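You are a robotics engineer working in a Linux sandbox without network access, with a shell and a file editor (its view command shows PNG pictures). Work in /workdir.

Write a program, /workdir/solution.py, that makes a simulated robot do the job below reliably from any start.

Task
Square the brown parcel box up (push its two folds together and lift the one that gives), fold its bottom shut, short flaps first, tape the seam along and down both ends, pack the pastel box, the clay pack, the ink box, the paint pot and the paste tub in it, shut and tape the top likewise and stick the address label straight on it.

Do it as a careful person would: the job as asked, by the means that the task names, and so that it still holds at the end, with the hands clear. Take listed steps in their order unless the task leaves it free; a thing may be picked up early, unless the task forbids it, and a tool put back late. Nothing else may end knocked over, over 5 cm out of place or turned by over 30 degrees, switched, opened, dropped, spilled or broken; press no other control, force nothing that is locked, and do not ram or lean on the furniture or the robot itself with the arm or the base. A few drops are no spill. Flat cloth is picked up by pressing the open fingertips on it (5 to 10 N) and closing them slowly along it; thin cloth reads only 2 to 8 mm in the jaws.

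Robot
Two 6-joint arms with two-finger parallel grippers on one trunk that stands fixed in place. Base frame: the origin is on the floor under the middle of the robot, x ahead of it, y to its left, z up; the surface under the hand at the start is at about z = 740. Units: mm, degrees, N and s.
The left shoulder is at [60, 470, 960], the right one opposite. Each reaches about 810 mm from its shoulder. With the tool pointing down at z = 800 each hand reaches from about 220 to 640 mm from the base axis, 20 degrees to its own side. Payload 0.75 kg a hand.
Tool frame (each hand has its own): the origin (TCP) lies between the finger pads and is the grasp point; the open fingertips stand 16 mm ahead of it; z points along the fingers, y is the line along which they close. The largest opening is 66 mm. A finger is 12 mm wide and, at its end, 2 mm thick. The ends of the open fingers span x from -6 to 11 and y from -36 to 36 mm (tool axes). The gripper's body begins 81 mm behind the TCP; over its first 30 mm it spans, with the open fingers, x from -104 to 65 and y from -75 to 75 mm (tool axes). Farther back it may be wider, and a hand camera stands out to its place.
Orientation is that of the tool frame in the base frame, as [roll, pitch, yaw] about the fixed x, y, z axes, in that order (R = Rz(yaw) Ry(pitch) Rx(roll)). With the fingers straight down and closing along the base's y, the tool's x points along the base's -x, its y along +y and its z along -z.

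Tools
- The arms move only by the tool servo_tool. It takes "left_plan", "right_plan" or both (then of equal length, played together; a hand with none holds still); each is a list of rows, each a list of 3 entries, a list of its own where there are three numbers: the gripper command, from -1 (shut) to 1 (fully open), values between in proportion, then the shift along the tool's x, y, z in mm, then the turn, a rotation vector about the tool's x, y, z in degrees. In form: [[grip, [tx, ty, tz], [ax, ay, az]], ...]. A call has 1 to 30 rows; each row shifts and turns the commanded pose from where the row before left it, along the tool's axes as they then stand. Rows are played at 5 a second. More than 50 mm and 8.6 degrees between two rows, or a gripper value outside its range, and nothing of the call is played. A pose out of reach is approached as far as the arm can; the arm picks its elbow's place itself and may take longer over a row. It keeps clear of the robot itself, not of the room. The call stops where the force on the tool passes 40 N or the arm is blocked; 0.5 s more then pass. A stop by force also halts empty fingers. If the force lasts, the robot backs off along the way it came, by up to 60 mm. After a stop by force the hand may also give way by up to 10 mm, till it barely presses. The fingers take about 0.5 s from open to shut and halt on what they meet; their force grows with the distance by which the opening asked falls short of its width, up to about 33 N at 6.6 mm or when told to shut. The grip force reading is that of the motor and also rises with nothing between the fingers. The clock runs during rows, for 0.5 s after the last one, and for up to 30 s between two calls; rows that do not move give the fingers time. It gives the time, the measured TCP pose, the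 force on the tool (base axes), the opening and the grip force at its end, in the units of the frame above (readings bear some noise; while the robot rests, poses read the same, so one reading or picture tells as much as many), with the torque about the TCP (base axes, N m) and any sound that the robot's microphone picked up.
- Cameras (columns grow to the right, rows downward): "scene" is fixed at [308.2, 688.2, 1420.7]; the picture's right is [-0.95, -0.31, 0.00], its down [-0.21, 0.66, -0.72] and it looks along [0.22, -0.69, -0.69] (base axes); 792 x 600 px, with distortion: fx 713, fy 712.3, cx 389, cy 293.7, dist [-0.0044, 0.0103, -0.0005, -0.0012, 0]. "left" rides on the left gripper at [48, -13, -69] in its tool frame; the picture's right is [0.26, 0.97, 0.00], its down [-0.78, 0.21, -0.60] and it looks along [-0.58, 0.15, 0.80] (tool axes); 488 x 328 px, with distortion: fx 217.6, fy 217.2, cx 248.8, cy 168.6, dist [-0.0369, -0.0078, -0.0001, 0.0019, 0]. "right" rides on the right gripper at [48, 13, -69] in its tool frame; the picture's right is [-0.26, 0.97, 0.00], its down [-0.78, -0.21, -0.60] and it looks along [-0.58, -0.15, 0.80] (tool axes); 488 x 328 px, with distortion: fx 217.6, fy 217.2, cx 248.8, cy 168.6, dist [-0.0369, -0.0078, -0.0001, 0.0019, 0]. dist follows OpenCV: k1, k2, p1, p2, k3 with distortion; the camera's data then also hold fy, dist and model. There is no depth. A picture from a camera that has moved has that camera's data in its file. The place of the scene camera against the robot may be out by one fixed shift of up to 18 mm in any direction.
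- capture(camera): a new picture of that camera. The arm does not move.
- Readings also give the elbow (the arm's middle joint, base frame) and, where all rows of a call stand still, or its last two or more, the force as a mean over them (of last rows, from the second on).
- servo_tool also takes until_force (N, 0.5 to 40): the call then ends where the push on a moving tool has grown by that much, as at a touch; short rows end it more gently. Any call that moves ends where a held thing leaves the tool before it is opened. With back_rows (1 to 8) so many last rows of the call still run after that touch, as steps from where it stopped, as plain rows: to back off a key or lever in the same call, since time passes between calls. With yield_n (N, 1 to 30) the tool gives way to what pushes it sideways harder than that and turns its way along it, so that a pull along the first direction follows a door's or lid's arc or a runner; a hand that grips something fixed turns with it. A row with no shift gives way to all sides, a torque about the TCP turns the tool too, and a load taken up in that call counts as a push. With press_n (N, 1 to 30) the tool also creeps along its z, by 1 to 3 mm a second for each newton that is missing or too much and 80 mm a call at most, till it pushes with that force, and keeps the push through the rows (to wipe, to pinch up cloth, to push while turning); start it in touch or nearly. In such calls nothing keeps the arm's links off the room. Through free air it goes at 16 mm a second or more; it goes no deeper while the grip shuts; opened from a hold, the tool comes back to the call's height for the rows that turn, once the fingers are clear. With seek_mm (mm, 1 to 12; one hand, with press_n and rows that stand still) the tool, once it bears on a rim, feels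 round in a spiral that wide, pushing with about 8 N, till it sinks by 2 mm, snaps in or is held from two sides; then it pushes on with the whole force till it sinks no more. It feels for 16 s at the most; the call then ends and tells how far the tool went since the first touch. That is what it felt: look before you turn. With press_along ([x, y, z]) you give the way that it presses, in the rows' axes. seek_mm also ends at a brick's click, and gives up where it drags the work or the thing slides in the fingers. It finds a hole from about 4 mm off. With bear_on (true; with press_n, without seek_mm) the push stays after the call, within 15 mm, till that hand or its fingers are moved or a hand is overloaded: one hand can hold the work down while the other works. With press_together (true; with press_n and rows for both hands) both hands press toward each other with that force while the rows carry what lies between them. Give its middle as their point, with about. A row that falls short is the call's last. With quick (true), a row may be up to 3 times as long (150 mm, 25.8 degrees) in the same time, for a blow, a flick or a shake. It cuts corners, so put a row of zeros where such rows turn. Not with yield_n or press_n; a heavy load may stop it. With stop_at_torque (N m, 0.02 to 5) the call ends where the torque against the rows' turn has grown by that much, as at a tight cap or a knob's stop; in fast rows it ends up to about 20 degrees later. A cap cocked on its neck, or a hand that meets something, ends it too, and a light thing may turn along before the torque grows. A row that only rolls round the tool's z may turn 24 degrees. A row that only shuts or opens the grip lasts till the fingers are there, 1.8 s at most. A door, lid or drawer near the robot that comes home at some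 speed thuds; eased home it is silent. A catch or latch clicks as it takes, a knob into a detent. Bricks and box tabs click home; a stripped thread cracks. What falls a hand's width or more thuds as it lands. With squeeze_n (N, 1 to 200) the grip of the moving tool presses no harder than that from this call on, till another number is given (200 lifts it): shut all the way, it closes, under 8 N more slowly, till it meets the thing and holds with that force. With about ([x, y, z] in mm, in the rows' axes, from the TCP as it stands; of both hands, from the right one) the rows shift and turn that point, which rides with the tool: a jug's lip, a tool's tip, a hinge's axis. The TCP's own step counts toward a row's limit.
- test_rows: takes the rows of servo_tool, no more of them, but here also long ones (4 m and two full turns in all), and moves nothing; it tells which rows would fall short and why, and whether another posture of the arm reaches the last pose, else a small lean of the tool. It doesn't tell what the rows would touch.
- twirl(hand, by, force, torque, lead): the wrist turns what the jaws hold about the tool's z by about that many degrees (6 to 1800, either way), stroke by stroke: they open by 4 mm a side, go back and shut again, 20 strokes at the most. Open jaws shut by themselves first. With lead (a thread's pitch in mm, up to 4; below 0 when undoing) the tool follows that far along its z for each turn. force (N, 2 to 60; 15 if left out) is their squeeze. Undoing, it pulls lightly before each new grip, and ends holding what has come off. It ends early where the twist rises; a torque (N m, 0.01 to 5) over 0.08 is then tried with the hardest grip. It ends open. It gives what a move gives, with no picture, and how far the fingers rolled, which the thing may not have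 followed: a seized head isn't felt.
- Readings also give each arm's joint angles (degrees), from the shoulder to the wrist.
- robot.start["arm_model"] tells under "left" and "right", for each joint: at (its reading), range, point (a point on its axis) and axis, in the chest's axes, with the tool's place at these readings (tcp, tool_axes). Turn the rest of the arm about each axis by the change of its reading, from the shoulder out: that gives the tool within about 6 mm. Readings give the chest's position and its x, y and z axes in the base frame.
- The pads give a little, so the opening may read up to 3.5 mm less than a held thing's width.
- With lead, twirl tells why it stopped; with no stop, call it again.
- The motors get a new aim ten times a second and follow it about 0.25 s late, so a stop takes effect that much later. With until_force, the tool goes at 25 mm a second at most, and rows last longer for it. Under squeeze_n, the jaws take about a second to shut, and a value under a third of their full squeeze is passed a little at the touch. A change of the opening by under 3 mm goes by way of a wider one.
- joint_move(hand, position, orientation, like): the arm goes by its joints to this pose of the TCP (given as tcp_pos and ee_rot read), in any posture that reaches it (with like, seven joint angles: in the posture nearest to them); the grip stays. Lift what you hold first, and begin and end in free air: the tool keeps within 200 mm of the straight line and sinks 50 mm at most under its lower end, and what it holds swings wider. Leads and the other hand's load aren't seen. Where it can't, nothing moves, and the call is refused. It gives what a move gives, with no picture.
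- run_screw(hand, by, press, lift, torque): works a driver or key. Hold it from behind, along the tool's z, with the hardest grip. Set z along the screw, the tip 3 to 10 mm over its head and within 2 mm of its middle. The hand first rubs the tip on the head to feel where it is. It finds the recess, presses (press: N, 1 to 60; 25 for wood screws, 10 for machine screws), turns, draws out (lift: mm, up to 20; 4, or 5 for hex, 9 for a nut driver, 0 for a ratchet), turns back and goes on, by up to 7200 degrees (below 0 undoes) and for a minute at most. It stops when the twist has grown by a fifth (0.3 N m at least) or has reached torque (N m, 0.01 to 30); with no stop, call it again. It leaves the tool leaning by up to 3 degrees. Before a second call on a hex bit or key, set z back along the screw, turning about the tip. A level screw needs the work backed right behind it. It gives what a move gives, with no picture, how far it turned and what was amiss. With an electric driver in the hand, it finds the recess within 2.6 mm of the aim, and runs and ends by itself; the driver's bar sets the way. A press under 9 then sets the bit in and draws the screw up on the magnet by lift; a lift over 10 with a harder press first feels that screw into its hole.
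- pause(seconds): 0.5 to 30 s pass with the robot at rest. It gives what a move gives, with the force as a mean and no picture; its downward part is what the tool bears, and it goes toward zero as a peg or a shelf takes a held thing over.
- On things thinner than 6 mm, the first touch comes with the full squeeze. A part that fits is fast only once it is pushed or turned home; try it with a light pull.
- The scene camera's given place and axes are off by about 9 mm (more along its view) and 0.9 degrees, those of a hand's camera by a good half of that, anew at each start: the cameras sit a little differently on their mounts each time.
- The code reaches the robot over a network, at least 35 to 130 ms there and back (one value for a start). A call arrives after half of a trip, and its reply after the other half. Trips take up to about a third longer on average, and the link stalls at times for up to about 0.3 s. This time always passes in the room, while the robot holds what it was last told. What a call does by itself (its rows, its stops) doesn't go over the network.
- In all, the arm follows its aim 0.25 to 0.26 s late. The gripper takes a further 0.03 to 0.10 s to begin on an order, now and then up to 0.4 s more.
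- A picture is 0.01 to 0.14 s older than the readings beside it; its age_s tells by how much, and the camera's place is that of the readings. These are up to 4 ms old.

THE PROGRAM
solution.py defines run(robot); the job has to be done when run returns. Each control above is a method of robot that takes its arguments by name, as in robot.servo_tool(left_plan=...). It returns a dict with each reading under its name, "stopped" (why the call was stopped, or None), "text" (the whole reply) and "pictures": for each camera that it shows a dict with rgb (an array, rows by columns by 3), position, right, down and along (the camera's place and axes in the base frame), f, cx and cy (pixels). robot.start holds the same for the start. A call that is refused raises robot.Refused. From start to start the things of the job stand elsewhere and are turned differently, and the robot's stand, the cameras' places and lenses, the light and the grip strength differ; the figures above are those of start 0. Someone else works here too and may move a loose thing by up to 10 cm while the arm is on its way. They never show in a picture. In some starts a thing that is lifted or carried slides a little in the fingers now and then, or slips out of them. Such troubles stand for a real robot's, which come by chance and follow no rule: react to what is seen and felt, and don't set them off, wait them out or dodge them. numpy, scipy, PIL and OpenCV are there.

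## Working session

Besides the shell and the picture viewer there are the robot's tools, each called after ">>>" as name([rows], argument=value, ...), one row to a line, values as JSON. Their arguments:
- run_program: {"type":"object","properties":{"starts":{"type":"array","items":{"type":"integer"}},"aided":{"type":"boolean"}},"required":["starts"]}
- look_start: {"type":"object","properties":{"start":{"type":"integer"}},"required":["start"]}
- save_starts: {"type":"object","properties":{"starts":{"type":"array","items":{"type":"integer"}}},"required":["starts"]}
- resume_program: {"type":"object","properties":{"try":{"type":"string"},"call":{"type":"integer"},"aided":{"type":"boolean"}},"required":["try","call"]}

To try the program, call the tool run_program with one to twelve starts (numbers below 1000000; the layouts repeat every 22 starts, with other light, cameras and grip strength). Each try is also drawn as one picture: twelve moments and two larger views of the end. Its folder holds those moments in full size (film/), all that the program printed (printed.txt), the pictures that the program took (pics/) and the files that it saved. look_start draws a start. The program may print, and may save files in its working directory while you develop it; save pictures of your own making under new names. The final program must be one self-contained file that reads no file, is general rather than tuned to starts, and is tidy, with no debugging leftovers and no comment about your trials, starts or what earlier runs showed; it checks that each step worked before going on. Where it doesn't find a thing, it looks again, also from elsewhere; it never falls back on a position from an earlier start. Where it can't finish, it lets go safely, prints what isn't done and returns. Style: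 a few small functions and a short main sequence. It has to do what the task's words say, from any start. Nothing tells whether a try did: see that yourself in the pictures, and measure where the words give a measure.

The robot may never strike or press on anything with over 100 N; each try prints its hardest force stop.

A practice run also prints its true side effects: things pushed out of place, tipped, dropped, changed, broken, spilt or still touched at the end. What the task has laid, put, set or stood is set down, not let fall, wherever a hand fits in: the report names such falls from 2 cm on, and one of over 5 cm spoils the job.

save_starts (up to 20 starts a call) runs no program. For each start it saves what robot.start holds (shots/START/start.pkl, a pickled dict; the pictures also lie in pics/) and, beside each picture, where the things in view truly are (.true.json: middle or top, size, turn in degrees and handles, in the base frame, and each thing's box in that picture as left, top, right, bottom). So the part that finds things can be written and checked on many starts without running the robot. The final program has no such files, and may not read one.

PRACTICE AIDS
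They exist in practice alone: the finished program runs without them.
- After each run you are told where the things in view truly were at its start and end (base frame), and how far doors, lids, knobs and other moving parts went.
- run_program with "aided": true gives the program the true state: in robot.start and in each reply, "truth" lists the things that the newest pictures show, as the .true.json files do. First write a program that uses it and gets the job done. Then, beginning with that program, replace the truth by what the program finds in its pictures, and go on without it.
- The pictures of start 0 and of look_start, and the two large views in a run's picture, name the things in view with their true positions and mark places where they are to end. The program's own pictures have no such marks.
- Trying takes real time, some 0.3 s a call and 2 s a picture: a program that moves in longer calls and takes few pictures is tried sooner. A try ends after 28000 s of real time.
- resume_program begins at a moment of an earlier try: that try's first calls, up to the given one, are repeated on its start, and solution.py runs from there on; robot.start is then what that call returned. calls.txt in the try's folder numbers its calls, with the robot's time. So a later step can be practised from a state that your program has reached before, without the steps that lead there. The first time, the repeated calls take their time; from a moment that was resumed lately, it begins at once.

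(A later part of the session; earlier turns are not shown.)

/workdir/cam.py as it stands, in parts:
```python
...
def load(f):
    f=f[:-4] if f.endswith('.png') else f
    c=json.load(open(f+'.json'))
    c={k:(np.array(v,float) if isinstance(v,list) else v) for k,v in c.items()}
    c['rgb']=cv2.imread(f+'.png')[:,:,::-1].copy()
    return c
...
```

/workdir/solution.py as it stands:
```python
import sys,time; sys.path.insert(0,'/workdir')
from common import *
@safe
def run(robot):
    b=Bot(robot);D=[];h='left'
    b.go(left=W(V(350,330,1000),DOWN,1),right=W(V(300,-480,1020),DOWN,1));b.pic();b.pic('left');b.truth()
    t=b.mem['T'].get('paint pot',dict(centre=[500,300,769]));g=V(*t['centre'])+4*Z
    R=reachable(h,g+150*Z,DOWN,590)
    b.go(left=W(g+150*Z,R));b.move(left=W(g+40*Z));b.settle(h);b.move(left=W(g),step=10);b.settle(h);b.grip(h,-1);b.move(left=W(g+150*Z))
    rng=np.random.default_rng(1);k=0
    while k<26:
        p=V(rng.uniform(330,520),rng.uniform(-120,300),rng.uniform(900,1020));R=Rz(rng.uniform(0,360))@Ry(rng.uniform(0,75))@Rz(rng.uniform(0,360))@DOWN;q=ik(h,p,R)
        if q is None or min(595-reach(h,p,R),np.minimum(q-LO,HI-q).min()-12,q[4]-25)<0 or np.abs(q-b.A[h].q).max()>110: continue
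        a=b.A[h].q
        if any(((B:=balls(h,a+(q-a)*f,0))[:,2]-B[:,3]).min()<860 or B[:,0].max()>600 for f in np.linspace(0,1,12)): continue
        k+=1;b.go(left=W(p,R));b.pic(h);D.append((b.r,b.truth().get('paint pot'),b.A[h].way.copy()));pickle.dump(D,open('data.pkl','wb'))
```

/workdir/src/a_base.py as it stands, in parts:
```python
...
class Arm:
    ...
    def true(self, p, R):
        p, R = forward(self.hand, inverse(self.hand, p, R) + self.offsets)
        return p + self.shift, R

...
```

```bash
cd /workdir; cat lib1.py; for r in 036 037 038 040 043 061 062 077 079; do echo "=== $r"; cat runs/${r}_start33/solution.py | sed -n '/^def run/,$p' | head -70; done | cut -c1-400 | head -300
```

```text
import warnings;warnings.simplefilter('ignore')
import numpy as np, cv2, math, pickle, os, re, builtins, copy
from scipy.spatial.transform import Rotation as Rot
np.set_printoptions(precision=1,suppress=True,linewidth=200)
from lib0 import rv,Rz,Ry,Rx,logd,V,unit,DOWN,frame,pose,SH,LO,HI,chain,fk,ik,reach,joints,print
X,Y,Z=np.eye(3)
def cosd(a): return math.cos(math.radians(a))
def sind(a): return math.sin(math.radians(a))
def grav(h,q):
    el,w,p,R=chain(h,q);a=np.cross(Z,unit((w-SH[h])*[1,1,0]));s=-1 if h=='left' else 1
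    c=w+R[:,2]*100;f=(el+w)/2;u=(SH[h]+el)/2;G=V(0,0,-9.81e-3)
    t=lambda o,ax,ms:sum(np.cross(x-o,G*m)@ax for x,m in ms)
    return t(SH[h],a,[(c,.9),(f,.9),(u,.8)]),t(w,unit(w-el)*s,[(c,.9)])
def lead(h,q,way):
    g2,g4=grav(h,q)
    sag=V(0,.13*g2+.1,.33,.45*g4,0,0);fr=V(.11,.28+.065*abs(g2),.42,.2,.22,.2)
    return fr*way-sag
def wrap(a): return (np.asarray(a)+180)%360-180
def jac(h,q):
    p,R=fk(h,q);J=np.zeros((6,6))
    for j in range(6):
        d=q.copy();d[j]+=.01;p2,R2=fk(h,d);J[:3,j]=(p2-p)/1000/np.radians(.01);J[3:,j]=logd(R2@R.T)/.01
    return J
STIFF=V(60,265,227,14,37,10)
def balls(h,q,g):
    el,w,p,R=chain(h,q);o=16.5*(g+1);s=-1 if h=='left' else 1
    B=[(0,k*(o+d),z,r) for k in(-1,1) for d,z,r in((1,10,6),(3,-4,9),(6,-20,14),(9,-42,22))]
    B+=[(0,y,-85,21) for y in(-60,-30,0,30,60)]+[(48,13*s,-69,16),(-10,0,-115,28),(-50,0,-118,22),(-82,0,-115,29),(0,0,-150,32),(0,0,-200,32)]
    B=np.array(B,float);P=np.c_[p+B[:,:3]@R.T,B[:,3]]
    return np.r_[P,[[*(w+(el-w)*t),30] for t in np.arange(.12,1.01,.11)]]
def gap(A,B): return (np.linalg.norm(A[:,None,:3]-B[None,:,:3],axis=2)-A[:,None,3]-B[None,:,3]).min()
def near(q,q0):
    alt=q+V(0,0,0,180,-2*q[4],180)
    c=[q0+wrap(x-q0) for x in(q,alt)]
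    return min(c,key=lambda x:np.abs(x-q0).sum())
class Arm:
    def __init__(s,h,r):
        s.h=h;s.aim=pose(r,h);s.sent=pose(r,h);s.g=1.;s.way=np.zeros(6);s.trim=np.zeros(6);s.push=np.zeros(3);s.q=ik(h,*s.aim);s.j=joints(r,h)
    def row(s,p,R,g,push):
        q=ik(s.h,p,R)
        if q is None or reach(s.h,p,R)>604.5:
            print('OUT OF REACH',s.h,p,reach(s.h,p,R));q=s.q;P,S=p,R
        else:
            dq=wrap(q-s.q);s.way=np.clip(s.way+dq/.15,-1,1);s.trim=s.trim*np.exp(-np.abs(dq).max()/25)
            at=R@getattr(s,'at',0*Z)/1000;m,c=getattr(s,'load',(0,0*Z));w=np.r_[push+m*Z,np.cross(at,push)+np.cross(R@c/1000,m*Z)]
            extra=np.degrees(jac(s.h,q).T@w/STIFF) if np.any(w) else 0
            P,S=fk(s.h,q+lead(s.h,q,s.way)+s.trim+extra)
        p0,R0=s.sent;d=P-p0;w=logd(R0.T@S);k=max(1,np.linalg.norm(d)/49.5,np.linalg.norm(w)/8.5);P=p0+d/k;S=R0@rv(w/k)
        s.sent=(P,S);s.aim=(p,R);s.q=q;s.j=near(q,s.j);s.g=g;s.push=push
        return [float(g),(R0.T@(P-p0)).tolist(),logd(R0.T@S).tolist()]
def W(p=None,R=None,g=None,F=None): return (p,R,g,F)
class Wrap:
    def __init__(s,r): s._r=r;s.real=not isinstance(r,Dry)
    def __getattr__(s,k): return getattr(s._r,k)
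class Dry:
    def __init__(s,n): s.start=pickle.load(open(f'/workdir/shots/{n}/start.pkl','rb'))
class Bot:
    def __init__(s,robot,state=None):
        robot=Wrap(robot);s.robot=robot;s.r=s.last=robot.start;s.n=0;s.mem={}
        if state: s.A,s.n,s.mem,s.r=pickle.load(open(f'/workdir/runs/{state[0]}/state.pkl','rb'))[state[1]]
        else: s.A={h:Arm(h,s.r) for h in SH}
        s.states={};s.hist=[]
        if state:
            old=pickle.load(open(f'/workdir/runs/{state[0]}/state.pkl','rb'));s.states={k:v for k,v in old.items() if k<=state[1]}
    def done(s,r):
        s.n+=1
        if 'clock' in r: s.r={k:v for k,v in r.items() if k!='pictures'}
        s.last=r;s.keep()
        for l in r.get('text','').split('\n'):
            if 'heard' in l: print(f'  #{s.n}',l)
        return r
    def keep(s):
        if not s.robot.real: return
        s.states[s.n]=copy.deepcopy((s.A,s.n,s.mem,s.r));pickle.dump(s.states,open('state.pkl','wb'))
    def pose(s,h): return pose(s.r,h)
    def aim(s,h): return s.A[h].aim
    def move(s,left=None,right=None,step=36,turn=6.5,**kw):
        ways={h:(w if isinstance(w,list) else [w]) for h,w in(('left',left),('right',right)) if w is not None}
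        N=max(len(w) for w in ways.values());P={h:[] for h in ways};cur={h:(*s.A[h].aim,s.A[h].g,s.A[h].push) for h in ways}
        for i in range(N):
            tg={};n=1
            for h,w in ways.items():
                t=tuple(w[min(i,len(w)-1)])+(None,)*4
                tg[h]=tuple(c if x is None else (np.array(x,float) if k in(0,3) else x) for k,(c,x) in enumerate(zip(cur[h],t)))
                n=max(n,math.ceil(max(np.linalg.norm(tg[h][0]-cur[h][0])/step,np.linalg.norm(logd(cur[h][1].T@tg[h][1]))/turn,np.linalg.norm(tg[h][3]-cur[h][3])/3)-1e-6))
            for h in ways:
                p,R,_,F=cur[h];q,S,g,G=tg[h];a=logd(R.T@S)
                for k in range(1,n+1): P[h].append((p+(q-p)*k/n,R@rv(a*k/n),g,F+(G-F)*k/n))
                cur[h]=tg[h]
        M=len(next(iter(P.values())))
        for i in range(0,M,30):
            plans={};trail={}
            for h in ways:
                a=s.A[h];trail[h]=[copy.copy(a)];plans[h+'_plan']=[]
                for t in P[h][i:i+30]: plans[h+'_plan'].append(a.row(*t));trail[h].append(copy.copy(a))
            s.check(trail)
            r=s.robot.servo_tool(**plans,**kw) if s.robot.real else s.fake();st=r['stopped']
            if 'out of reach' in r.get('text',''):
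                print('  FELL SHORT:',re.search(r'.*out of reach.*',r['text']).group(0));s.done(r);raise RuntimeError('fell short')
            if st:
                print('  stopped:',st[:110] if 'as much as was asked' not in st else 'touch')
                k=int(re.search(r'row (\d+)',st).group(1)) if re.search(r'row (\d+)',st) else len(trail[h])-1
                for h in ways:
                    a=s.A[h]=trail[h][k];m=pose(r,h)
                    if "row's line" in st:
                        o=trail[h][k-1].sent;e=a.sent;d=e[0]-o[0]
                        f=np.clip((m[0]-o[0])@d/max(d@d,1e-9),-9,1) if d@d>1e-6 else 0
                        a.sent=(o[0]+f*d,o[1]@rv(logd(o[1].T@e[1])*max(f,0)))
                    else: a.sent=m
                    a.aim=(m[0],a.aim[1]);a.push=np.zeros(3);q=ik(h,*a.aim);a.q=a.q if q is None else q
                if 'passed its limit' in st or 'blocked' in st:
                    for h in SH:
                        if h not in ways: s.A[h].sent=pose(r,h);s.A[h].push=np.zeros(3)
            s.done(r)
            if st: break
        return r
    def go(s,**tg):
        Q={h:(s.A[h].q,ik(h,t[0],t[1])) for h,t in tg.items()}
        for h,(a,e) in Q.items():
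            if e is None: print('OUT OF REACH go',h,tg[h][0],reach(h,*tg[h][:2]));raise RuntimeError('reach')
        for h,(a,e) in list(Q.items()):
            a=s.A[h].j;c=[wrap(x) for x in(e,e+V(0,0,0,180,-2*e[4],180))]
            Q[h]=(a,c[int(a[4]<0)])
        n=2
        while True:
            P={h:[fk(h,a+(e-a)*k/n) for k in range(n+1)] for h,(a,e) in Q.items()}
            w=max(max(np.linalg.norm(u[0]-v[0])/42,np.linalg.norm(logd(u[1].T@v[1]))/7.6) for p in P.values() for u,v in zip(p,p[1:]))
            w=max(w,max(np.abs(e-a).max()/n/12 for a,e in Q.values()))
            if w<=1: break
            n=max(n+1,int(n*w))
        if 'box' in s.mem:
            S,O,hs=s.mem['box']
            for h,(a,e) in Q.items():
                d=[]
                for k in range(n+1):
                    B=balls(h,a+(e-a)*k/n,tg[h][2] if tg[h][2] is not None else s.A[h].g);d.append((np.linalg.norm(np.maximum(np.abs((B[:,:3]-O)@S)-hs,0),axis=1)-B[:,3]).min())
                if min(d)<10: print(f'  WARN #{s.n+1} box',h,np.round(d).astype(int))
        return s.move(**{h:[W(*x,tg[h][2]) for x in P[h][1:]] for h in P},step=43,turn=7.7)
    def fake(s):
        r=dict(s.r);r['stopped']=None;r['text']=''
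        for h,a in s.A.items(): r[h+'_tcp_pos']=list(a.aim[0]);r[h+'_ee_rot']=list(Rot.from_matrix(a.aim[1]).as_euler('xyz',degrees=True));r[h+'_joint angles']=list(np.insert(a.j,2,0))
        return r
    def check(s,trail):
        n=len(next(iter(trail.values())));worst={}
        for k in range(n):
            A={h:trail[h][k] if h in trail else s.A[h] for h in SH};B={h:balls(h,A[h].q,A[h].g) for h in SH}
            c={'arms':gap(*B.values())-15}
            for h in trail:
                j=A[h].j;m=np.minimum(j-LO,HI-j);c[f'{h} J{m.argmin()+1}']=m.min()-3;c[h+' table']=(B[h][8:,2]-B[h][8:,3]).min()-745
                c[h+' sing']=abs(j[4])-8
                if k: c[h+' fast']=22-np.abs(j-trail[h][k-1].j).max()
                P=B[h][B[h][:,0]-B[h][:,3]<175]
                if len(P): c[h+' stand']=(P[:,2]-P[:,3]).min()-845
            for key,v in c.items():
                if v<worst.get(key,(0,))[0]: worst[key]=(v,k)
        if worst: print(f'  WARN #{s.n+1}',{k:(round(float(v[0])),v[1]) for k,v in worst.items()})
    def settle(s,*hands,tol=1.2,n=3):
        for i in range(n):
            W={}
            for h in hands:
                a=s.A[h];m=s.pose(h)
                if np.linalg.norm(m[0]-a.aim[0])<tol: continue
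                e=wrap(a.q-ik(h,*m));big=np.abs(e)>.07
                back=big&(e*a.way<0.5*np.abs(e))
                a.trim=a.trim+np.clip(np.where(big,np.where(back,.6*e,e),0),-1.5,1.5);a.way=np.where(big,np.sign(e),a.way);W[h]=[(None,)]*2
            if not W: break
            s.move(**W)
    def grip(s,h,g,**kw): return s.move(**{h:(None,None,g)},**kw)
    def pic(s,c='scene'): return s.done(s.robot.capture(camera=c))['pictures'][c] if s.robot.real else s.done(s.fake()) and None
    def pause(s,t): return s.done(s.robot.pause(seconds=t) if s.robot.real else s.fake())
    def jm(s,h,p,R,like=None):
        kw={} if like is None else {'like':np.insert(like,2,0).tolist()}
        r=s.robot.joint_move(hand=h,position=list(map(float,p)),orientation=Rot.from_matrix(R).as_euler('xyz',degrees=True).tolist(),**kw) if s.robot.real else None
        a=s.A[h];a.aim=a.sent=(np.array(p,float),R);a.q=ik(h,*a.aim);a.trim=np.zeros(6);a.push=np.zeros(3)
        a.j=joints(r,h) if r else (a.q if like is None else near(a.q,np.array(like,float)));return s.done(r or s.fake())
    def truth(s):
        T=s.mem.setdefault('T',{});new={t['name'].replace('brown parcel ',''):t for t in list(s.r.get('truth',[]))+list(s.last.get('truth',[]))};T.update(new);return new
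    def show(s,tag,hands='lr'):
        o=f'#{s.n} {tag} t{s.r["clock"]:.0f}'
        for h in SH:
            if h[0] in hands:
                p,R=s.pose(h);o+=f' {h[0]}:{p.round().astype(int)} e{(p-s.A[h].aim[0]).round().astype(int)} F{np.round(s.r[h+"_contact_force"]).astype(int)} w{s.r[h+"_width"]:.0f}'
        T=s.truth()
        if 'box' in T: b=T['box'];o+=f' | box{[int(x) for x in b["centre"]]} y{b["yaw"]:.0f} t{b["tilt"]}'
        for k,t in sorted(T.items()):
            if k.startswith('box ') and 'now' in t and k not in('box back wall',): o+=' '+''.join(w[0] for w in k.split()[1:3])+f'{t["now"]:.0f}'
        print(re.sub(r'\[ +','[',re.sub(r'  +',' ',o)).replace(',',''))
=== 036
def run(robot):
    b=Bot(robot);b.pic()
    la,ra,h=19,24,2.5
    B,P=boxframe(b);x=-8
    RL=B@Rx(-la)@Rz(-90)@DOWN;tl=RL@V(6,0,16)
    RR=B@Rx(ra)@Rz(90)@DOWN;tr=RR@V(6,0,16)
    b.move(left=W(P(x,134,130)-tl,RL,-1),right=W(P(x,-294,130)-tr,RR,-1))
    b.move(left=W(P(x,126,20)-tl,RL),right=W(P(x,-294,20)-tr,RR));b.settle('left','right')
    b.move(left=W(P(x,126,-8)-tl),right=W(P(x,-294,-4)-tr),step=4)
    dl=b.pose('left')[0][2]+tl[2]-740;dr=b.pose('right')[0][2]+tr[2]-740;print('---',la,ra,h,round(dl,1),round(dr,1));b.show('down')
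    b.move(right=W(P(x,-293,dr+h+2)-tr))
    b.move(right=W(P(x,-275,dr+h)-tr),step=3);b.settle('right');b.show('touch')
    b.move(right=W(F=B@V(0,7,-1)),left=W(F=B@V(0,-6,-3)));b.show('sq')
    for a,F in((6,11),(11,10),(18,6),(28,3),(40,1.5),(52,1),(62,1)):
        b.move(right=W(P(x,-115-160*cosd(a),dr+h+160*(sind(a)-sind(2)))-tr,F=B@V(0,F,0)),left=W(F=B@V(0,1-F,-F/2)),step=6);b.show(f'up{a}')
    b.pic()
    b.move(right=W(P(x,-135-160*cosd(45),160*sind(45))-tr,F=V(0,0,0)),left=W(F=V(0,0,0)),step=12);b.show('back')
    b.move(right=W(P(x,-300,120)-tr),step=12);b.show('back')
    b.move(right=W(P(x,-300,220)-tr),left=W(P(x,170,150)-tl));b.show('rel');b.pause(3);b.show('rest');b.pic()
=== 037
def run(robot):
    b=Bot(robot,('036_start33',26))
    B,P=boxframe(b);x=-8
    RL=B@Rz(-22)@Ry(-48)@DOWN;tl=RL@V(6,0,16)
    RR=B@Rx(24)@Rz(90)@DOWN;tr=RR@V(-6,0,16)
    b.move(left=W(P(-150,-30,130)-tl,RL),right=W(P(x,-290,60)-tr,RR))
    b.move(left=W(P(-140,-50,30)-tl),right=W(P(x,-282,20)-tr));b.settle('left','right')
    b.move(left=[W(P(-114,-60,12)-tl),W(P(-112,-60,-6)-tl,F=V(0,0,-3))],step=6);b.show('pin');b.pic('left')
    def fold(a):
        if a<=80: return P(x,-112-160*cosd(a)-3,3+160*sind(a)-20)-tr
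        return P(x,-110-140*cosd(a)-3.4*sind(a),3.4+140*sind(a)-3.4*cosd(a))-tr
    b.move(right=W(fold(13),F=B@V(0,4,0)),step=6);b.show('touch')
    for a,F in((25,3),(40,2),(60,1.5),(80,1),(100,1),(112,1)):
        b.move(right=W(fold(a),F=B@V(0,F,0)),step=10);b.show(f'up{a}')
    for a in (118,124):
        b.move(right=W(fold(60),F=V(0,0,0)),step=15);b.show('back')
        b.move(right=[W(fold(90)),W(fold(a),F=B@V(0,1,0))],step=15);b.show(f'up{a}')
    b.move(right=[W(fold(95),F=V(0,0,0)),W(fold(60))],step=15);b.show('back');b.pause(5);b.show('wait')
    b.move(right=W(P(x,-260,220)-tr),left=[W(P(-116,-60,15)-tl,F=V(0,0,0)),W(P(-160,-40,60)-tl)],step=20);b.show('rel');b.pic('left');b.pic()
=== 038
def run(robot):
    b=Bot(robot,('037_start33',48))
    B,P=boxframe(b,(437,-19,823,-88));th=58.5
    C=P(0,-80*cosd(th),3.4+80*sind(th))
    g=lambda C,Q,bend=20,**k:backgrip(C,Q,th,10,bend,-1,y=0,**k)
    b.move(right=W(P(-130,-260,240)),left=W(P(-160,60,200)))
    w=g(C,B,back=55,g=1)
    b.go(right=W(w[0]+V(0,0,50),w[1],1),left=W(V(330,250,930),frame([.6,-1,-.5],y=[1,1,0]),1))
    b.move(right=W(w[0]-V(0,0,20)));b.move(right=W(g(C,B)[0]-V(0,0,18)),step=12);b.show('in');b.pic('right')
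    b.move(right=g(C,B),step=5);b.grip('right',-1);b.pic('left');b.show('grip')
    Q1=np.array([-Z,X,-Y]).T
    b.move(right=g(C+V(-10,0,50),B));b.show('lift')
    for t,c in((.33,(460,-60,925)),(.66,(440,-60,930)),(1,(430,-50,900))):
        b.move(right=[g(c,slerp(B,Q1,t))],turn=4);b.show(f'{t}');print(b.truth().get('box'))
    b.pic('left');b.pic()
    b.move(right=g((430,-50,863),Q1,bend=5),step=5);b.show('down');print(b.truth().get('box'))
    b.grip('right',.6);b.show('open');b.move(right=g((430,-50,863),Q1,bend=5,back=70));b.pic('left');b.show('out');print(b.truth().get('box'))
=== 040
def run(robot):
    b=Bot(robot,('038_start33',63))
    Q=np.array([-Z,X,-Y]).T;C=V(412,-44,866)
    L=lambda C,th,bend=8,**k:longgrip(C,Q,th,-1,-80,bend,**k)
    R=lambda C,th,bend=8,**k:longgrip(C,Q,th,1,-2,bend,yaw=10,**k)
    b.move(right=R(C-V(0,0,6),70))
    w=L(C,70,0);l=L(C,70,8)
    b.go(left=W(w[0]+V(0,0,70),l[1],.6));b.settle('left');b.pic('left')
    b.move(left=W(w[0]-V(0,0,4)),step=12);b.show('in');b.grip('left',-1);b.show('grip')
    C=V(400,-20,890)
    b.move(left=L(C,70),right=R(C,70));b.show('up');last=70
    for top in (135,148,160,170):
        b.move(**path(lambda t:dict(left=L(C,t),right=R(C,t)),[last],[top],6),step=15);b.pic();b.show(f'sh{top}')
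        b.move(**path(lambda t:dict(left=L(C,t),right=R(C,t)),[top],[90],6),step=15);b.show('90');last=90
        b.grip('left',.6);b.show('open');b.pause(3);b.show('rest');b.pause(20);b.show('rest')
        if top<165: b.grip('left',-1)
    D=C-V(0,0,30)
    b.move(left=L(D,90,back=70),right=R(D,90));b.grip('right',.6);b.move(right=R(D,90,back=70));b.pause(20);b.pic();b.show('end')
=== 043
def run(robot):
    b=Bot(robot,('040_start33',81))
    Q=np.array([-Z,X,-Y]).T;C=V(400,-20,890)
    L=lambda C,Q,bend=8,**k:longgrip(C,Q,90,-1,-80,bend,**k)
    R=lambda C,Q,bend=8,**k:longgrip(C,Q,90,1,-2,bend,yaw=10,**k)
    b.move(left=[L(C,Q,back=70),W(V(320,200,1050))])
    Q=Rz(-38)@Q;C=V(412,-55,885)
    b.move(right=R(C,Q),turn=4);b.move(right=R(C-V(0,0,28),Q),step=8);b.grip('right',.6);b.move(right=R(C,Q,back=60));b.pic();b.show('down')
    S,P=standing(b);print(P(0,0,0),S[:,0]*100)
    RL=lean(S,-30,-8,90);RR=lean(S,28,-24,90)
    def short(a,r=58,off=0,F=0):
        u=110-r*sind(a)+(3.4+off)*cosd(a);z=168+r*cosd(a)+(3.4+off)*sind(a)-5
        return dict(left=tip(P(-u,0,z),RL,-1,S@V(cosd(a),0,-sind(a))*F),right=tip(P(u,0,z),RR,-1,S@V(-cosd(a),0,-sind(a))*F))
    b.go(left=tip(P(-150,0,290),RL,-1),right=tip(P(145,0,265),RR,-1))
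    b.move(**short(0,off=20));b.show('at')
    b.move(**short(0,off=0),step=8);b.show(0)
    for a in (10,20,35,50,70,90,110):
        b.move(**short(a,F=4),step=8);b.show(a)
    for a,r in ((125,52),(140,48),(155,45),(170,45)):
        b.move(**short(a,r,F=4),step=8);b.show(a)
    b.pic()
    b.move(**path(short,[170,45],[50,58],6));b.pause(2);b.pic();b.show('short')
=== 061
def run(robot):
    b=Bot(robot,('060_start33',218));b.mem['H']=176
    A=b.A['right']
    def tg(tag):
        b.show(tag,'r');t=b.truth().get('red tape gun')
        if t: print('    gun',t['centre'],t['yaw'],t['tilt'])
    b.pic()
    S,P=standing(b,(428,-73,-38));print(P(0,0,0))
    C=P(-35,0,100)
    b.go(right=W(V(370,-250,1000),frame([0,.5,-1],x=Y),-1))
    b.go(**pinch(C+V(-10,0,90),S,0,40,off=30))
    b.move(**pinch(C,S,0,40,off=15));b.settle('left','right');b.show('at')
    b.move(**pinch(C,S,0,40,off=0),step=5);b.move(**pinch(C,S,0,40,F=8));b.pic();b.show('pinch')
    D=V(425,-25,740+165)
    b.move(**pinch(C+55*Z,S,0,40,F=8),step=15);b.pic();b.show('lift')
    S2=Rz(-28)
    b.move(**pinch(D,S2,0,0,F=8),step=15,turn=4);b.pic();b.show('level')
    for a in range(45,181,45):
        b.move(**path(lambda a:pinch(D,S2,a,0,F=8),[a-45],[a],6),turn=7.6);b.pic();b.show(a)
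    b.move(**pinch(D-40*Z,S2,180,35,F=8),step=15,turn=4);b.show('pitch')
    b.move(**pinch(D-96*Z,S2,180,35,F=8),step=8);b.pic();b.show('down')
    b.move(**pinch(D-96*Z,S2,180,35,off=25),step=8);b.move(**pinch(D+30*Z,S2,180,35,off=60));b.pic();b.show('free');print(b.truth().get('box'))
=== 062
def run(robot):
    b=Bot(robot,('061_start33',246));b.mem['H']=172
    S=Rz(-32);C=V(398.7,-9.3,740+60);S2=Rz(-25);D=V(382,26,800)
    b.move(**pinch(C+35*S[:,0],S,180,40,off=15));b.move(**pinch(C+35*S[:,0],S,180,40),step=5);b.move(**pinch(C+35*S[:,0],S,180,40,F=5))
    b.move(**pinch(D+35*S2[:,0]-8*Z,S2,180,40,F=5),step=10);b.move(**pinch(D+35*S2[:,0]-8*Z,S2,180,40,off=25),step=8);b.move(**pinch(D+160*Z,S2,180,40,off=50));b.pic();b.show('shifted')
    b.go(right=W(V(300,-330,1000),DOWN));b.go(left=W(V(330,330,1000),DOWN))
    if not b.robot.real: b.mem['T']['box'].update(centre=list(D+81.7*S2[:,1]),yaw=-25)
    T=b.mem['T']
    for name,(l,w,h,depth,sym,(u,v,a,p,r)) in GOODS.items():
        b.pic();b.truth()
        t=T['box'];S=Rz(t['yaw']);O=V(*t['centre'][:2],740)-81.7*S[:,1];print('box',O,t['yaw'],t['tilt'])
        Rp=S@Rz(a)@Rx(r)@Ry(p)@R0;q1=ik('left',O+S@V(u,v,100),Rp)
        t=T[name];top=V(*t['centre'])+h/2*Z;C=[]
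        for k in range(0,360,sym):
            R=Rz(t['yaw']+k)@Ry(p)@R0;g=top-depth*Z-14*R[:,2];q=ik('left',g+200*Z,R)
            if q is None or reach('left',g+200*Z,R)>595: continue
            cam=g+R@V(52,-13,-60);d=min([max(np.hypot(*(V(*T[n]['centre'])-cam)[:2])-45,cam[2]-T[n]['centre'][2]-GOODS[n][2]/2) for n in GOODS if n!=name])
            C.append((abs(q[5]-q1[5])/30-min(d,20)+100*(abs(q[5])>165)+100*(q[4]<15),k,R,g,d,q))
        _,k,R,g,d,q=min(C,key=lambda c:c[0]);print(name,k,d,q,q1)
        b.go(left=W(g+200*Z,R,1));b.move(left=W(g+90*Z));b.settle('left');b.pic('left');b.move(left=W(g),step=15);b.settle('left');b.grip('left',-1);b.show('grip','l')
        b.move(left=W(g+200*Z));b.pic();b.truth();pp,RR=b.pose('left');print('   in hand',(V(*T[name]['centre'])-pp)@RR,(top-h/2*Z-g)@R,T[name]['tilt'])
        at=lambda f,z:O+S@V(u*f,v*f,15+z+h-depth)-14*Rp[:,2]
        b.move(left=W(g+225*Z));b.go(left=W(at(.6,180),reachable('left',at(.6,180),Rp)));b.settle('left');b.pic('left')
        b.move(left=[W(at(.6,130),reachable('left',at(.6,130),Rp)),W(at(.8,90),Rp),W(at(.9,50))],step=15);b.show('in','l');b.move(left=W(at(1,0)),step=8);b.settle('left',n=1);b.pic();b.pic('left');b.show('low','l');print('   ',(V(*T[name]['centre'])-O)@S-h/2*Z,T[name]['tilt'])
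        b.grip('left',min(1,(w+12)/33-1));b.move(left=[W(at(.97,30)),W(at(.9,50)),W(at(.75,90)),W(at(.6,130),reachable('left',at(.6,130),Rp)),W(at(.6,175),reachable('left',at(.6,175),Rp))],step=15);b.pic('left');b.show('out','l');print('   ',(V(*T[name]['centre'])-O)@S-h/2*Z,T[name]['tilt'])
    b.go(left=W(V(330,330,1000),DOWN));b.pic();b.show('end')
=== 077
def run(robot):
    b=Bot(robot,('076_start33',545));b.mem['H']=95
    S,P=upright(b,(400,-27,-32));print(P(0,0,0))
    def tg(tag):
        b.pic();b.pic('right');b.show(tag,'r');t=b.truth().get('address label');p,R=b.pose('right')
        if t: print('   ',t['centre'],t['size'],t['yaw'],t['tilt'],t['foot_top_z'])
    d=X;e=V(622,-180,815);pitch=20
    R=frame(d*cosd(pitch)-Z*sind(pitch),y=-Z)
    b.go(right=W(V(480,-260,1000),R,-.3))
    b.move(right=[W(e-60*d+45*Z,R),W(e-45*d+8*Z)]);b.settle('right');tg('before')
    b.move(right=W(e+5*Z+1*d),step=8);b.settle('right');tg('in')
    b.grip('right',-1);tg('grip')
    b.move(right=W(e-15*d+12*Z),step=5);tg('pull')
    b.move(right=W(e-50*d+25*Z),step=8);tg('pull')
    b.move(right=W(e-110*d+60*Z),step=10);tg('pull')
    b.move(right=W(e-140*d+140*Z),step=20);tg('free')
    R=frame(S[:,0]*cosd(25)-Z*sind(25),y=-Z)
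    b.go(right=W(P(-57,-41,190),R));tg('above')
=== 079
def run(robot):
    b=Bot(robot,('077_start33',573));b.mem['H']=95
    S,P=upright(b,(400,-27,-32));print(P(0,0,0));O=P(0,0,95);h=95;u_=S[:,0]
    def tg(tag):
        b.pic();b.show(tag);t=b.truth().get('address label')
        if t: print('   ',(V(*t['centre'])-O)@S,t['size'],t['yaw'],t['tilt'],t['foot_top_z'],{k:v for k,v in t.items() if k not in('centre','size','yaw','tilt','foot_top_z','name','box')})
    v=-39
    RL=lean(S,-20,38,60)
    b.move(right=W(P(-33,v,h+80)),step=10);b.settle('right');tg('hang')
    b.go(left=tip(P(20,50,h+90),RL,-1))
    b.move(right=W(P(-35,v,h+60)),step=5);tg('touch')
    b.move(right=W(P(-46,v,h+40)),step=5);tg('lower')
    b.move(left=tip(P(42,v,h+25),RL));b.move(left=tip(P(42,v,h-4),RL,F=-4*Z),step=6);tg('press')
    b.move(right=W(P(-56,v,h+16)),step=5);tg('lower')
    b.move(left=tip(P(-5,v,h-4),RL),step=8);tg('wipe')
    b.grip('right',-.6);tg('open')
    b.move(right=W(P(-70,v,h+14)),step=4);tg('back')
    b.move(right=W(P(-100,v,h+20)),step=6);tg('back')
    b.move(right=W(P(-130,v-30,h+80)));tg('away')
    b.move(left=tip(P(-50,v,h-4),RL),step=8);tg('wipe')
    b.move(left=tip(P(-50,v,h+60),RL,F=0*Z));b.pic('left');tg('done')
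```

```bash
cd /workdir; ls runs | tr '\n' ' '; for r in 039 058 059 060 063 066 067 068 073 074 075 076; do echo "=== $r"; cat runs/${r}_start33/solution.py | awk '/^def run/{f=1} f' | tail -n 25; done | cut -c1-300 | head -150; grep -n "GOODS *=\|^R0" -A3 runs/062_start33/solution.py | head
```

```text
003_start11 004_start11 005_start38 006_start33 007_start33 008_start33 009_start33 010_start33 011_start33 012_start33 013_start33 014_start33 015_start33 016_start33 017_start33 018_start33 018_start38 019_start33 020_start33 021_start33 022_start33 023_start33 024_start33 025_start33 026_start33 027_start33 028_start33 029_start33 030_start33 031_start33 032_start33 033_start33 034_start33 035_start33 036_start33 037_start33 038_start33 039_start33 040_start33 041_start33 042_start33 043_start33 044_start33 045_start33 046_start33 047_start33 048_start33 049_start33 050_start33 051_start33 052_start33 053_start33 054_start33 055_start33 056_start33 057_start33 058_start33 059_start33 060_start33 061_start33 062_start33 063_start33 064_start33 065_start33 066_start33 067_start33 068_start33 069_start33 070_start33 071_start33 072_start33 073_start33 074_start33 075_start33 076_start33 077_start33 078_start33 079_start33 080_start0 080_start12 080_start14 080_start2 080_start21 080_start33 080_start7 080_start9 081_start12 081_start2 081_start21 081_start9 === 039
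def run(robot):
    b=Bot(robot,('038_start33',63))
    Q=np.array([-Z,X,-Y]).T;C=V(412,-42,866)
    L=lambda C,th,bend=12,**k:longgrip(C,Q,th,-1,-80,bend,**k)
    R=lambda C,th,bend=5:longgrip(C,Q,th,1,0,bend,yaw=10)
    b.move(right=R(V(430,-50,860),58.5,12))
    b.go(left=L(C,70,back=70,g=.6))
    b.move(left=L(C,70),step=12);b.grip('left',-1);b.show('grip')
    C=V(400,-20,900)
    b.move(left=L(C,70),right=R(C,70,12));b.show('up')
    for top in (135,145,155,162):
        b.move(**path(lambda t:dict(left=L(C,t),right=R(C,t,12)),[90 if top>135 else 70],[top],6),step=15);b.pic();b.show(f'sh{top}')
        b.move(**path(lambda t:dict(left=L(C,t),right=R(C,t,12)),[top],[90],6),step=15);b.show('90')
        D=C-V(0,0,40)
        b.move(left=L(D,90),right=R(D,90,12));b.grip('left',.6);b.show('open');b.pause(3);b.pic();b.show('rest')
        if top<160: b.grip('left',-1);b.move(left=L(C,90),right=R(C,90,12))
    b.grip('right',.6);b.move(left=L(D,90,back=70),right=longgrip(D,Q,90,1,0,12,yaw=10,back=70));b.pause(20);b.pic();b.show('end')
=== 058
def run(robot):
    b=Bot(robot,('055_start33',179));b.mem['H']=176
    S,P=standing(b,(415,-58,-38));u_=S[:,0];v_=S[:,1];psi=math.degrees(math.atan2(u_[1],u_[0]))
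    G=gunaxes();A=b.A['right'];A.at=G@V(200,-29,14);A.load=(2.2,G@V(90,10,0))
    def tg(tag):
        b.show(tag);t=b.truth().get('red tape gun');O=P(0,0,0);p,R=b.pose('right')
        if t: print('    roller read',(p+R@A.at-O)@S,'gun in tool',(V(*t['centre'])-p)@R@G,'tilt',t['tilt'],'T',b.r['right_wrist_torque'])
    g=lambda u,z,l,F=None:W(*gun(P(u,3,z),l,psi),None,F)
    b.move(right=g(150,190,-5));b.pic('left');tg('above');b.move(right=g(150,120,-10))
    b.move(right=g(126,120,-10),step=6)
    b.move(right=g(125,120,-10,-4.5*u_),left=W(F=-12*Z+2*u_));tg('press')
    b.move(right=[g(125,160,-10),g(124,185,-10,-1*u_),g(120,190,-10,0*Z),g(103,190,-10)],step=5);tg('over');b.move(right=[g(103,184,-10),g(103,184,-10,-8*Z),g(40,184,0)],step=5);b.pic('left');tg('top')
    RL=lean(S,-10,40,-100)
    b.move(left=W(P(-60,0,230),F=0*Z))
    b.move(left=tip(P(-30,50,215),RL,0));b.move(left=tip(P(-30,48,168),RL,F=-10*Z),step=10);tg('left on')
    b.move(right=g(-70,184,15),step=6);tg('mid');b.move(right=g(-100,184,52,-5*Z),step=6,turn=3);b.pic();tg('end')
    b.move(right=[g(-114,182,52,-2*Z),g(-130,172,52,0*Z),g(-130,150,56)],step=5);tg('round')
    b.move(right=g(-125,150,56,4.5*u_),left=W(F=-10*Z-2*u_));tg('wall')
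    b.move(right=g(-125,110,56),step=4);b.pic();b.pic('left');tg('down')
    for l in (52,46,40,34):
        r=b.move(right=g(-125,109,l,3*u_),turn=3);tg(l)
        if 'snap' in r['text']: break
    b.move(right=g(-140,105,l,0*Z),left=W(F=-10*Z),step=6);tg('off');b.move(right=g(-145,110,10));b.move(right=g(-145,200,0));b.pic()
    b.move(right=g(0,215,0),left=W(P(-30,85,230),F=0*Z));b.pic();tg('free')
    b.go(left=W(P(-230,20,220),lean(S,-45,0,0),1));b.pic('left')
=== 059
    G=gunaxes();A=b.A['right'];A.at=G@V(198,-29,10);A.load=(2.2,G@V(90,10,0))
    def tg(tag):
        b.show(tag,'r');t=b.truth().get('red tape gun');O=P(0,0,0);p,R=b.pose('right')
        if t: print('    roller read',(p+R@A.at-O)@S,'tilt',t['tilt'],'T',b.r['right_wrist_torque'])
    g=lambda u,z,l,F=None,v=8:W(*gun(P(u,v,z),l,psi),None,F)
    b.move(right=g(150,190,-5));b.move(right=g(150,120,-10))
    b.move(right=g(126,120,-10),step=6)
    b.move(right=g(125,120,-10,-4.5*u_),left=W(F=-12*Z+2*u_))
    b.move(right=[g(125,160,-10),g(124,185,-10,-1*u_),g(120,190,-10,0*Z),g(103,190,-10)],step=5);tg('over');b.move(right=[g(103,176,-10),g(103,176,-10,-12*Z),g(70,176,-5)],step=5);tg('12')
    b.move(right=[g(70,176,-5,-9*Z),g(40,176,0)],step=5);b.pic('left');tg('9')
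    RL=lean(S,-10,40,-100)
    b.move(left=W(P(-60,0,230),F=0*Z))
    b.move(left=tip(P(-30,50,215),RL,0));b.move(left=tip(P(-30,48,168),RL,F=-10*Z),step=10)
    b.move(right=[g(40,176,0,-12*Z),g(-30,176,0)],step=6);tg('mid');b.move(right=g(-98,176,0),step=6);b.pic();tg('end')
    b.move(right=[g(-98,176,0,0*Z),g(-104,186,0),g(-112,184,50)],step=5,turn=4);tg('turned')
    b.move(right=[g(-130,172,52,v=0),g(-130,145,56,v=0)],step=5);tg('round')
    b.move(right=g(-125,145,56,4.5*u_,0),left=W(F=-10*Z-2*u_));tg('wall')
    b.move(right=g(-125,110,56,v=0),step=4);tg('down')
    for l in (50,44,38,32):
        r=b.move(right=g(-125,109,l,3*u_,0),turn=3)
        if 'snap' in r['text']: break
    tg(l)
    b.move(right=g(-140,105,l,0*Z),left=W(F=-10*Z),step=6);b.move(right=g(-150,110,10),left=[W(F=0*Z),W(P(-30,110,230))]);b.move(right=g(-150,200,0,v=-40),left=W(V(330,280,1000)));b.pic()
    b.move(right=g(0,215,0,v=-150));b.pic();tg('free')
    b.go(left=W(P(-230,20,220),lean(S,-45,0,0),1));b.pic('left')
=== 060
    b=Bot(robot,('059_start33',206));b.mem['H']=176
    A=b.A['right']
    def tg(tag):
        b.show(tag,'r');t=b.truth().get('red tape gun')
        if t: print('    gun',t['centre'],t['yaw'],t['tilt'])
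    b.move(left=W(V(300,200,1020)))
    b.move(right=W(V(450,-397,1020),gunaxes(47).T));b.move(right=W(V(450,-397,900),gunaxes(30).T));b.pic();tg('over')
    b.move(right=W(V(450,-397,830)));b.pic();tg('830')
    A.load=(0,0*Z);A.at=0*Z
    b.move(right=W(V(450,-397,767)),step=8);b.pic();tg('767')
    b.grip('right',1);b.move(right=W(V(420,-397,830)));b.move(right=W(V(400,-397,900)));b.pic();tg('free')
    S,P=standing(b,(428,-73,-38));print(P(0,0,0))
    C=P(-35,0,100)
    b.go(**pinch(C+V(-10,0,90),S,0,40,off=30))
    b.move(**pinch(C,S,0,40,off=15));b.settle('left','right');b.show('at')
    b.move(**pinch(C,S,0,40,off=0),step=5);b.move(**pinch(C,S,0,40,F=8));b.pic();b.show('pinch')
    D=V(425,-25,740+165)
    b.move(**pinch(C+55*Z,S,0,40,F=8),step=15);b.pic();b.show('lift')
    S2=Rz(-28)
    b.move(**pinch(D,S2,0,0,F=8),step=15,turn=4);b.pic();b.show('level')
    for a in range(45,181,45):
        b.move(**path(lambda a:pinch(D,S2,a,0,F=8),[a-45],[a],6),turn=7.6);b.pic();b.show(a)
    b.move(**pinch(D-40*Z,S2,180,35,F=8),step=15,turn=4);b.show('pitch')
    b.move(**pinch(D-96*Z,S2,180,35,F=8),step=8);b.pic();b.show('down')
    b.move(**pinch(D-96*Z,S2,180,35,off=25),step=8);b.move(**pinch(D+30*Z,S2,180,35,off=60));b.pic();b.show('free');print(b.truth().get('box'))
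=== 063
def run(robot):
    b=Bot(robot,('043_start33',87))
    S,P=standing(b,(419,-60,-38))
    close_flaps(b,S,P,172)
=== 066
def run(robot):
    b=Bot(robot,('043_start33',87))
    S,P=standing(b,(419,-60,-38))
    fold_short(b,S,P,172)
    S,P=standing(b,(419,-60,-38));print(P(0,0,0))
    fold_long(b,S,P,172)
=== 067
def run(robot):
    b=Bot(robot,('062_start33',390));b.mem['H']=172
    S,P=upright(b,(380,27,-23));print(P(0,0,0))
    b.go(right=W(V(370,-250,1000),frame([0,.5,-1],x=Y),-1))
    shift(b,S,P,405,-20,-32)
    S,P=upright(b,(405,-20,-32));print(P(0,0,0))
    fold_short(b,S,P,91,most=106)
    S,P=upright(b,(405,-20,-32));print(P(0,0,0))
    fold_long(b,S,P,91)
=== 068
def run(robot):
    b=Bot(robot,('067_start33',448));b.mem['H']=95
    S,P=upright(b,(397,-22,-32));print(P(0,0,0))
    take_gun(b)
    tape(b,S,P,91,46,-3,56)
    b.go(left=W(P(-230,20,160),lean(S,-45,0,0),1));b.pic('left')
=== 073
def run(robot):
    b=Bot(robot,('068_start33',463));b.mem['H']=95
    S,P=upright(b,(397,-22,-32));H=91
    u_=S[:,0];psi=math.degrees(math.atan2(u_[1],u_[0]));A=b.A['right'];h=H+4;O=P(0,0,h);be=53;RO=V(222,-29,10)
    def rd(): p,R=b.pose('right');return (p+R@gunaxes(be)@RO-O)@S
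    def tg(tag):
        t=b.truth().get('red tape gun');bx=b.truth().get('box',{})
        print(f'#{b.n}',tag,'roller',rd().round(),'tilt',t and t['tilt'],'w',b.r['right_width'],'rot',logd(b.pose('right')[1]@A.aim[1].T)@S,b.r['right_wrist_torque'])
    g=lambda u,z,l,F=None,v=4,tw=0:W(*gun(P(u,v,h+z),l,psi+tw,be,RO),None,F)
    A.at=gunaxes(be)@RO
    b.go(right=g(170,50,-8,v=-50));b.move(right=g(150,20,0));b.pic();b.pic('left');tg('near')
    for v in (45,38,31,24,17,10):
        b.move(right=g(140,-50,-5,0*Z,v=v),step=15);b.move(right=g(128,-50,-5,v=v),step=6)
        r=b.move(right=g(125,-50,-5,-5*u_,v=v),left=W(F=-12*Z+3*u_));r2=b.move(right=g(125,-32,-5,v=v),step=6);b.pic('left');tg(v)
        if 'rip' in r['text']+r2['text']: break
    b.move(right=g(135,20,-5,0*Z,v=v));b.pic();b.pic('left');tg('off')
=== 074
def run(robot):
    b=Bot(robot,('067_start33',448));b.mem['H']=95
    S,P=upright(b,(397,-22,-32));print(P(0,0,0))
    take_gun(b)
    tape(b,S,P,91,66,-5,62,5)
    b.go(left=W(P(-230,20,160),lean(S,-45,0,0),1));b.pic('left')
=== 075
3:R0=np.diag([1.,-1,-1])
4:GOODS={'pastel box':(100,52,22,12,180,(48,-20,126,27,-3)),'clay pack':(85,40,28,14,180,(-56,-28,47,31,4)),'ink box':(42,42,55,16,90,(-3,-49,90,20,0)),'paint pot':(40,40,46,16,15,(-33,46,-87,26,-3)),'paste tub':(46,46,36,14,15,(28,53,-105,30,0))}
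5-@safe
6-def run(robot):
7-    b=Bot(robot,('061_start33',246));b.mem['H']=172
```

```bash
cd /workdir; cat runs/036_start33/printed.txt | cut -c1-200; cat runs/037_start33/printed.txt | cut -c1-200; cat runs/038_start33/printed.txt | cut -c1-220;  cat runs/040_start33/printed.txt | cut -c1-200; python -c "
import json;d=json.load(open('shots/33/pics/000_scene.true.json')) if 0 else None
"; ls shots/33 shots/33/pics
```

```text
Traceback (most recent call last):
  File "solution.py", line 20, in run
    b.move(left=L(D,90,back=70),right=R(D,90));b.grip('right',.6);b.move(right=R(D,90,back=70));b.pause(20);b.pic();b.show('end')
                                                                  ~~~~~~^^^^^^^^^^^^^^^^^^^^^^^
  File "/workdir/lib1.py", line 92, in move
    r=s.robot.servo_tool(**plans,**kw) if s.robot.real else s.fake();st=r['stopped']
      ~~~~~~~~~~~~~~~~~~^^^^^^^^^^^^^^
Refused: row 1 steps farther than a row can; nothing moved
shots/33:
pics
start.pkl

shots/33/pics:
000_left.json
000_left.png
000_left.true.json
000_right.json
000_right.png
000_right.true.json
000_scene.json
000_scene.png
000_scene.true.json
```

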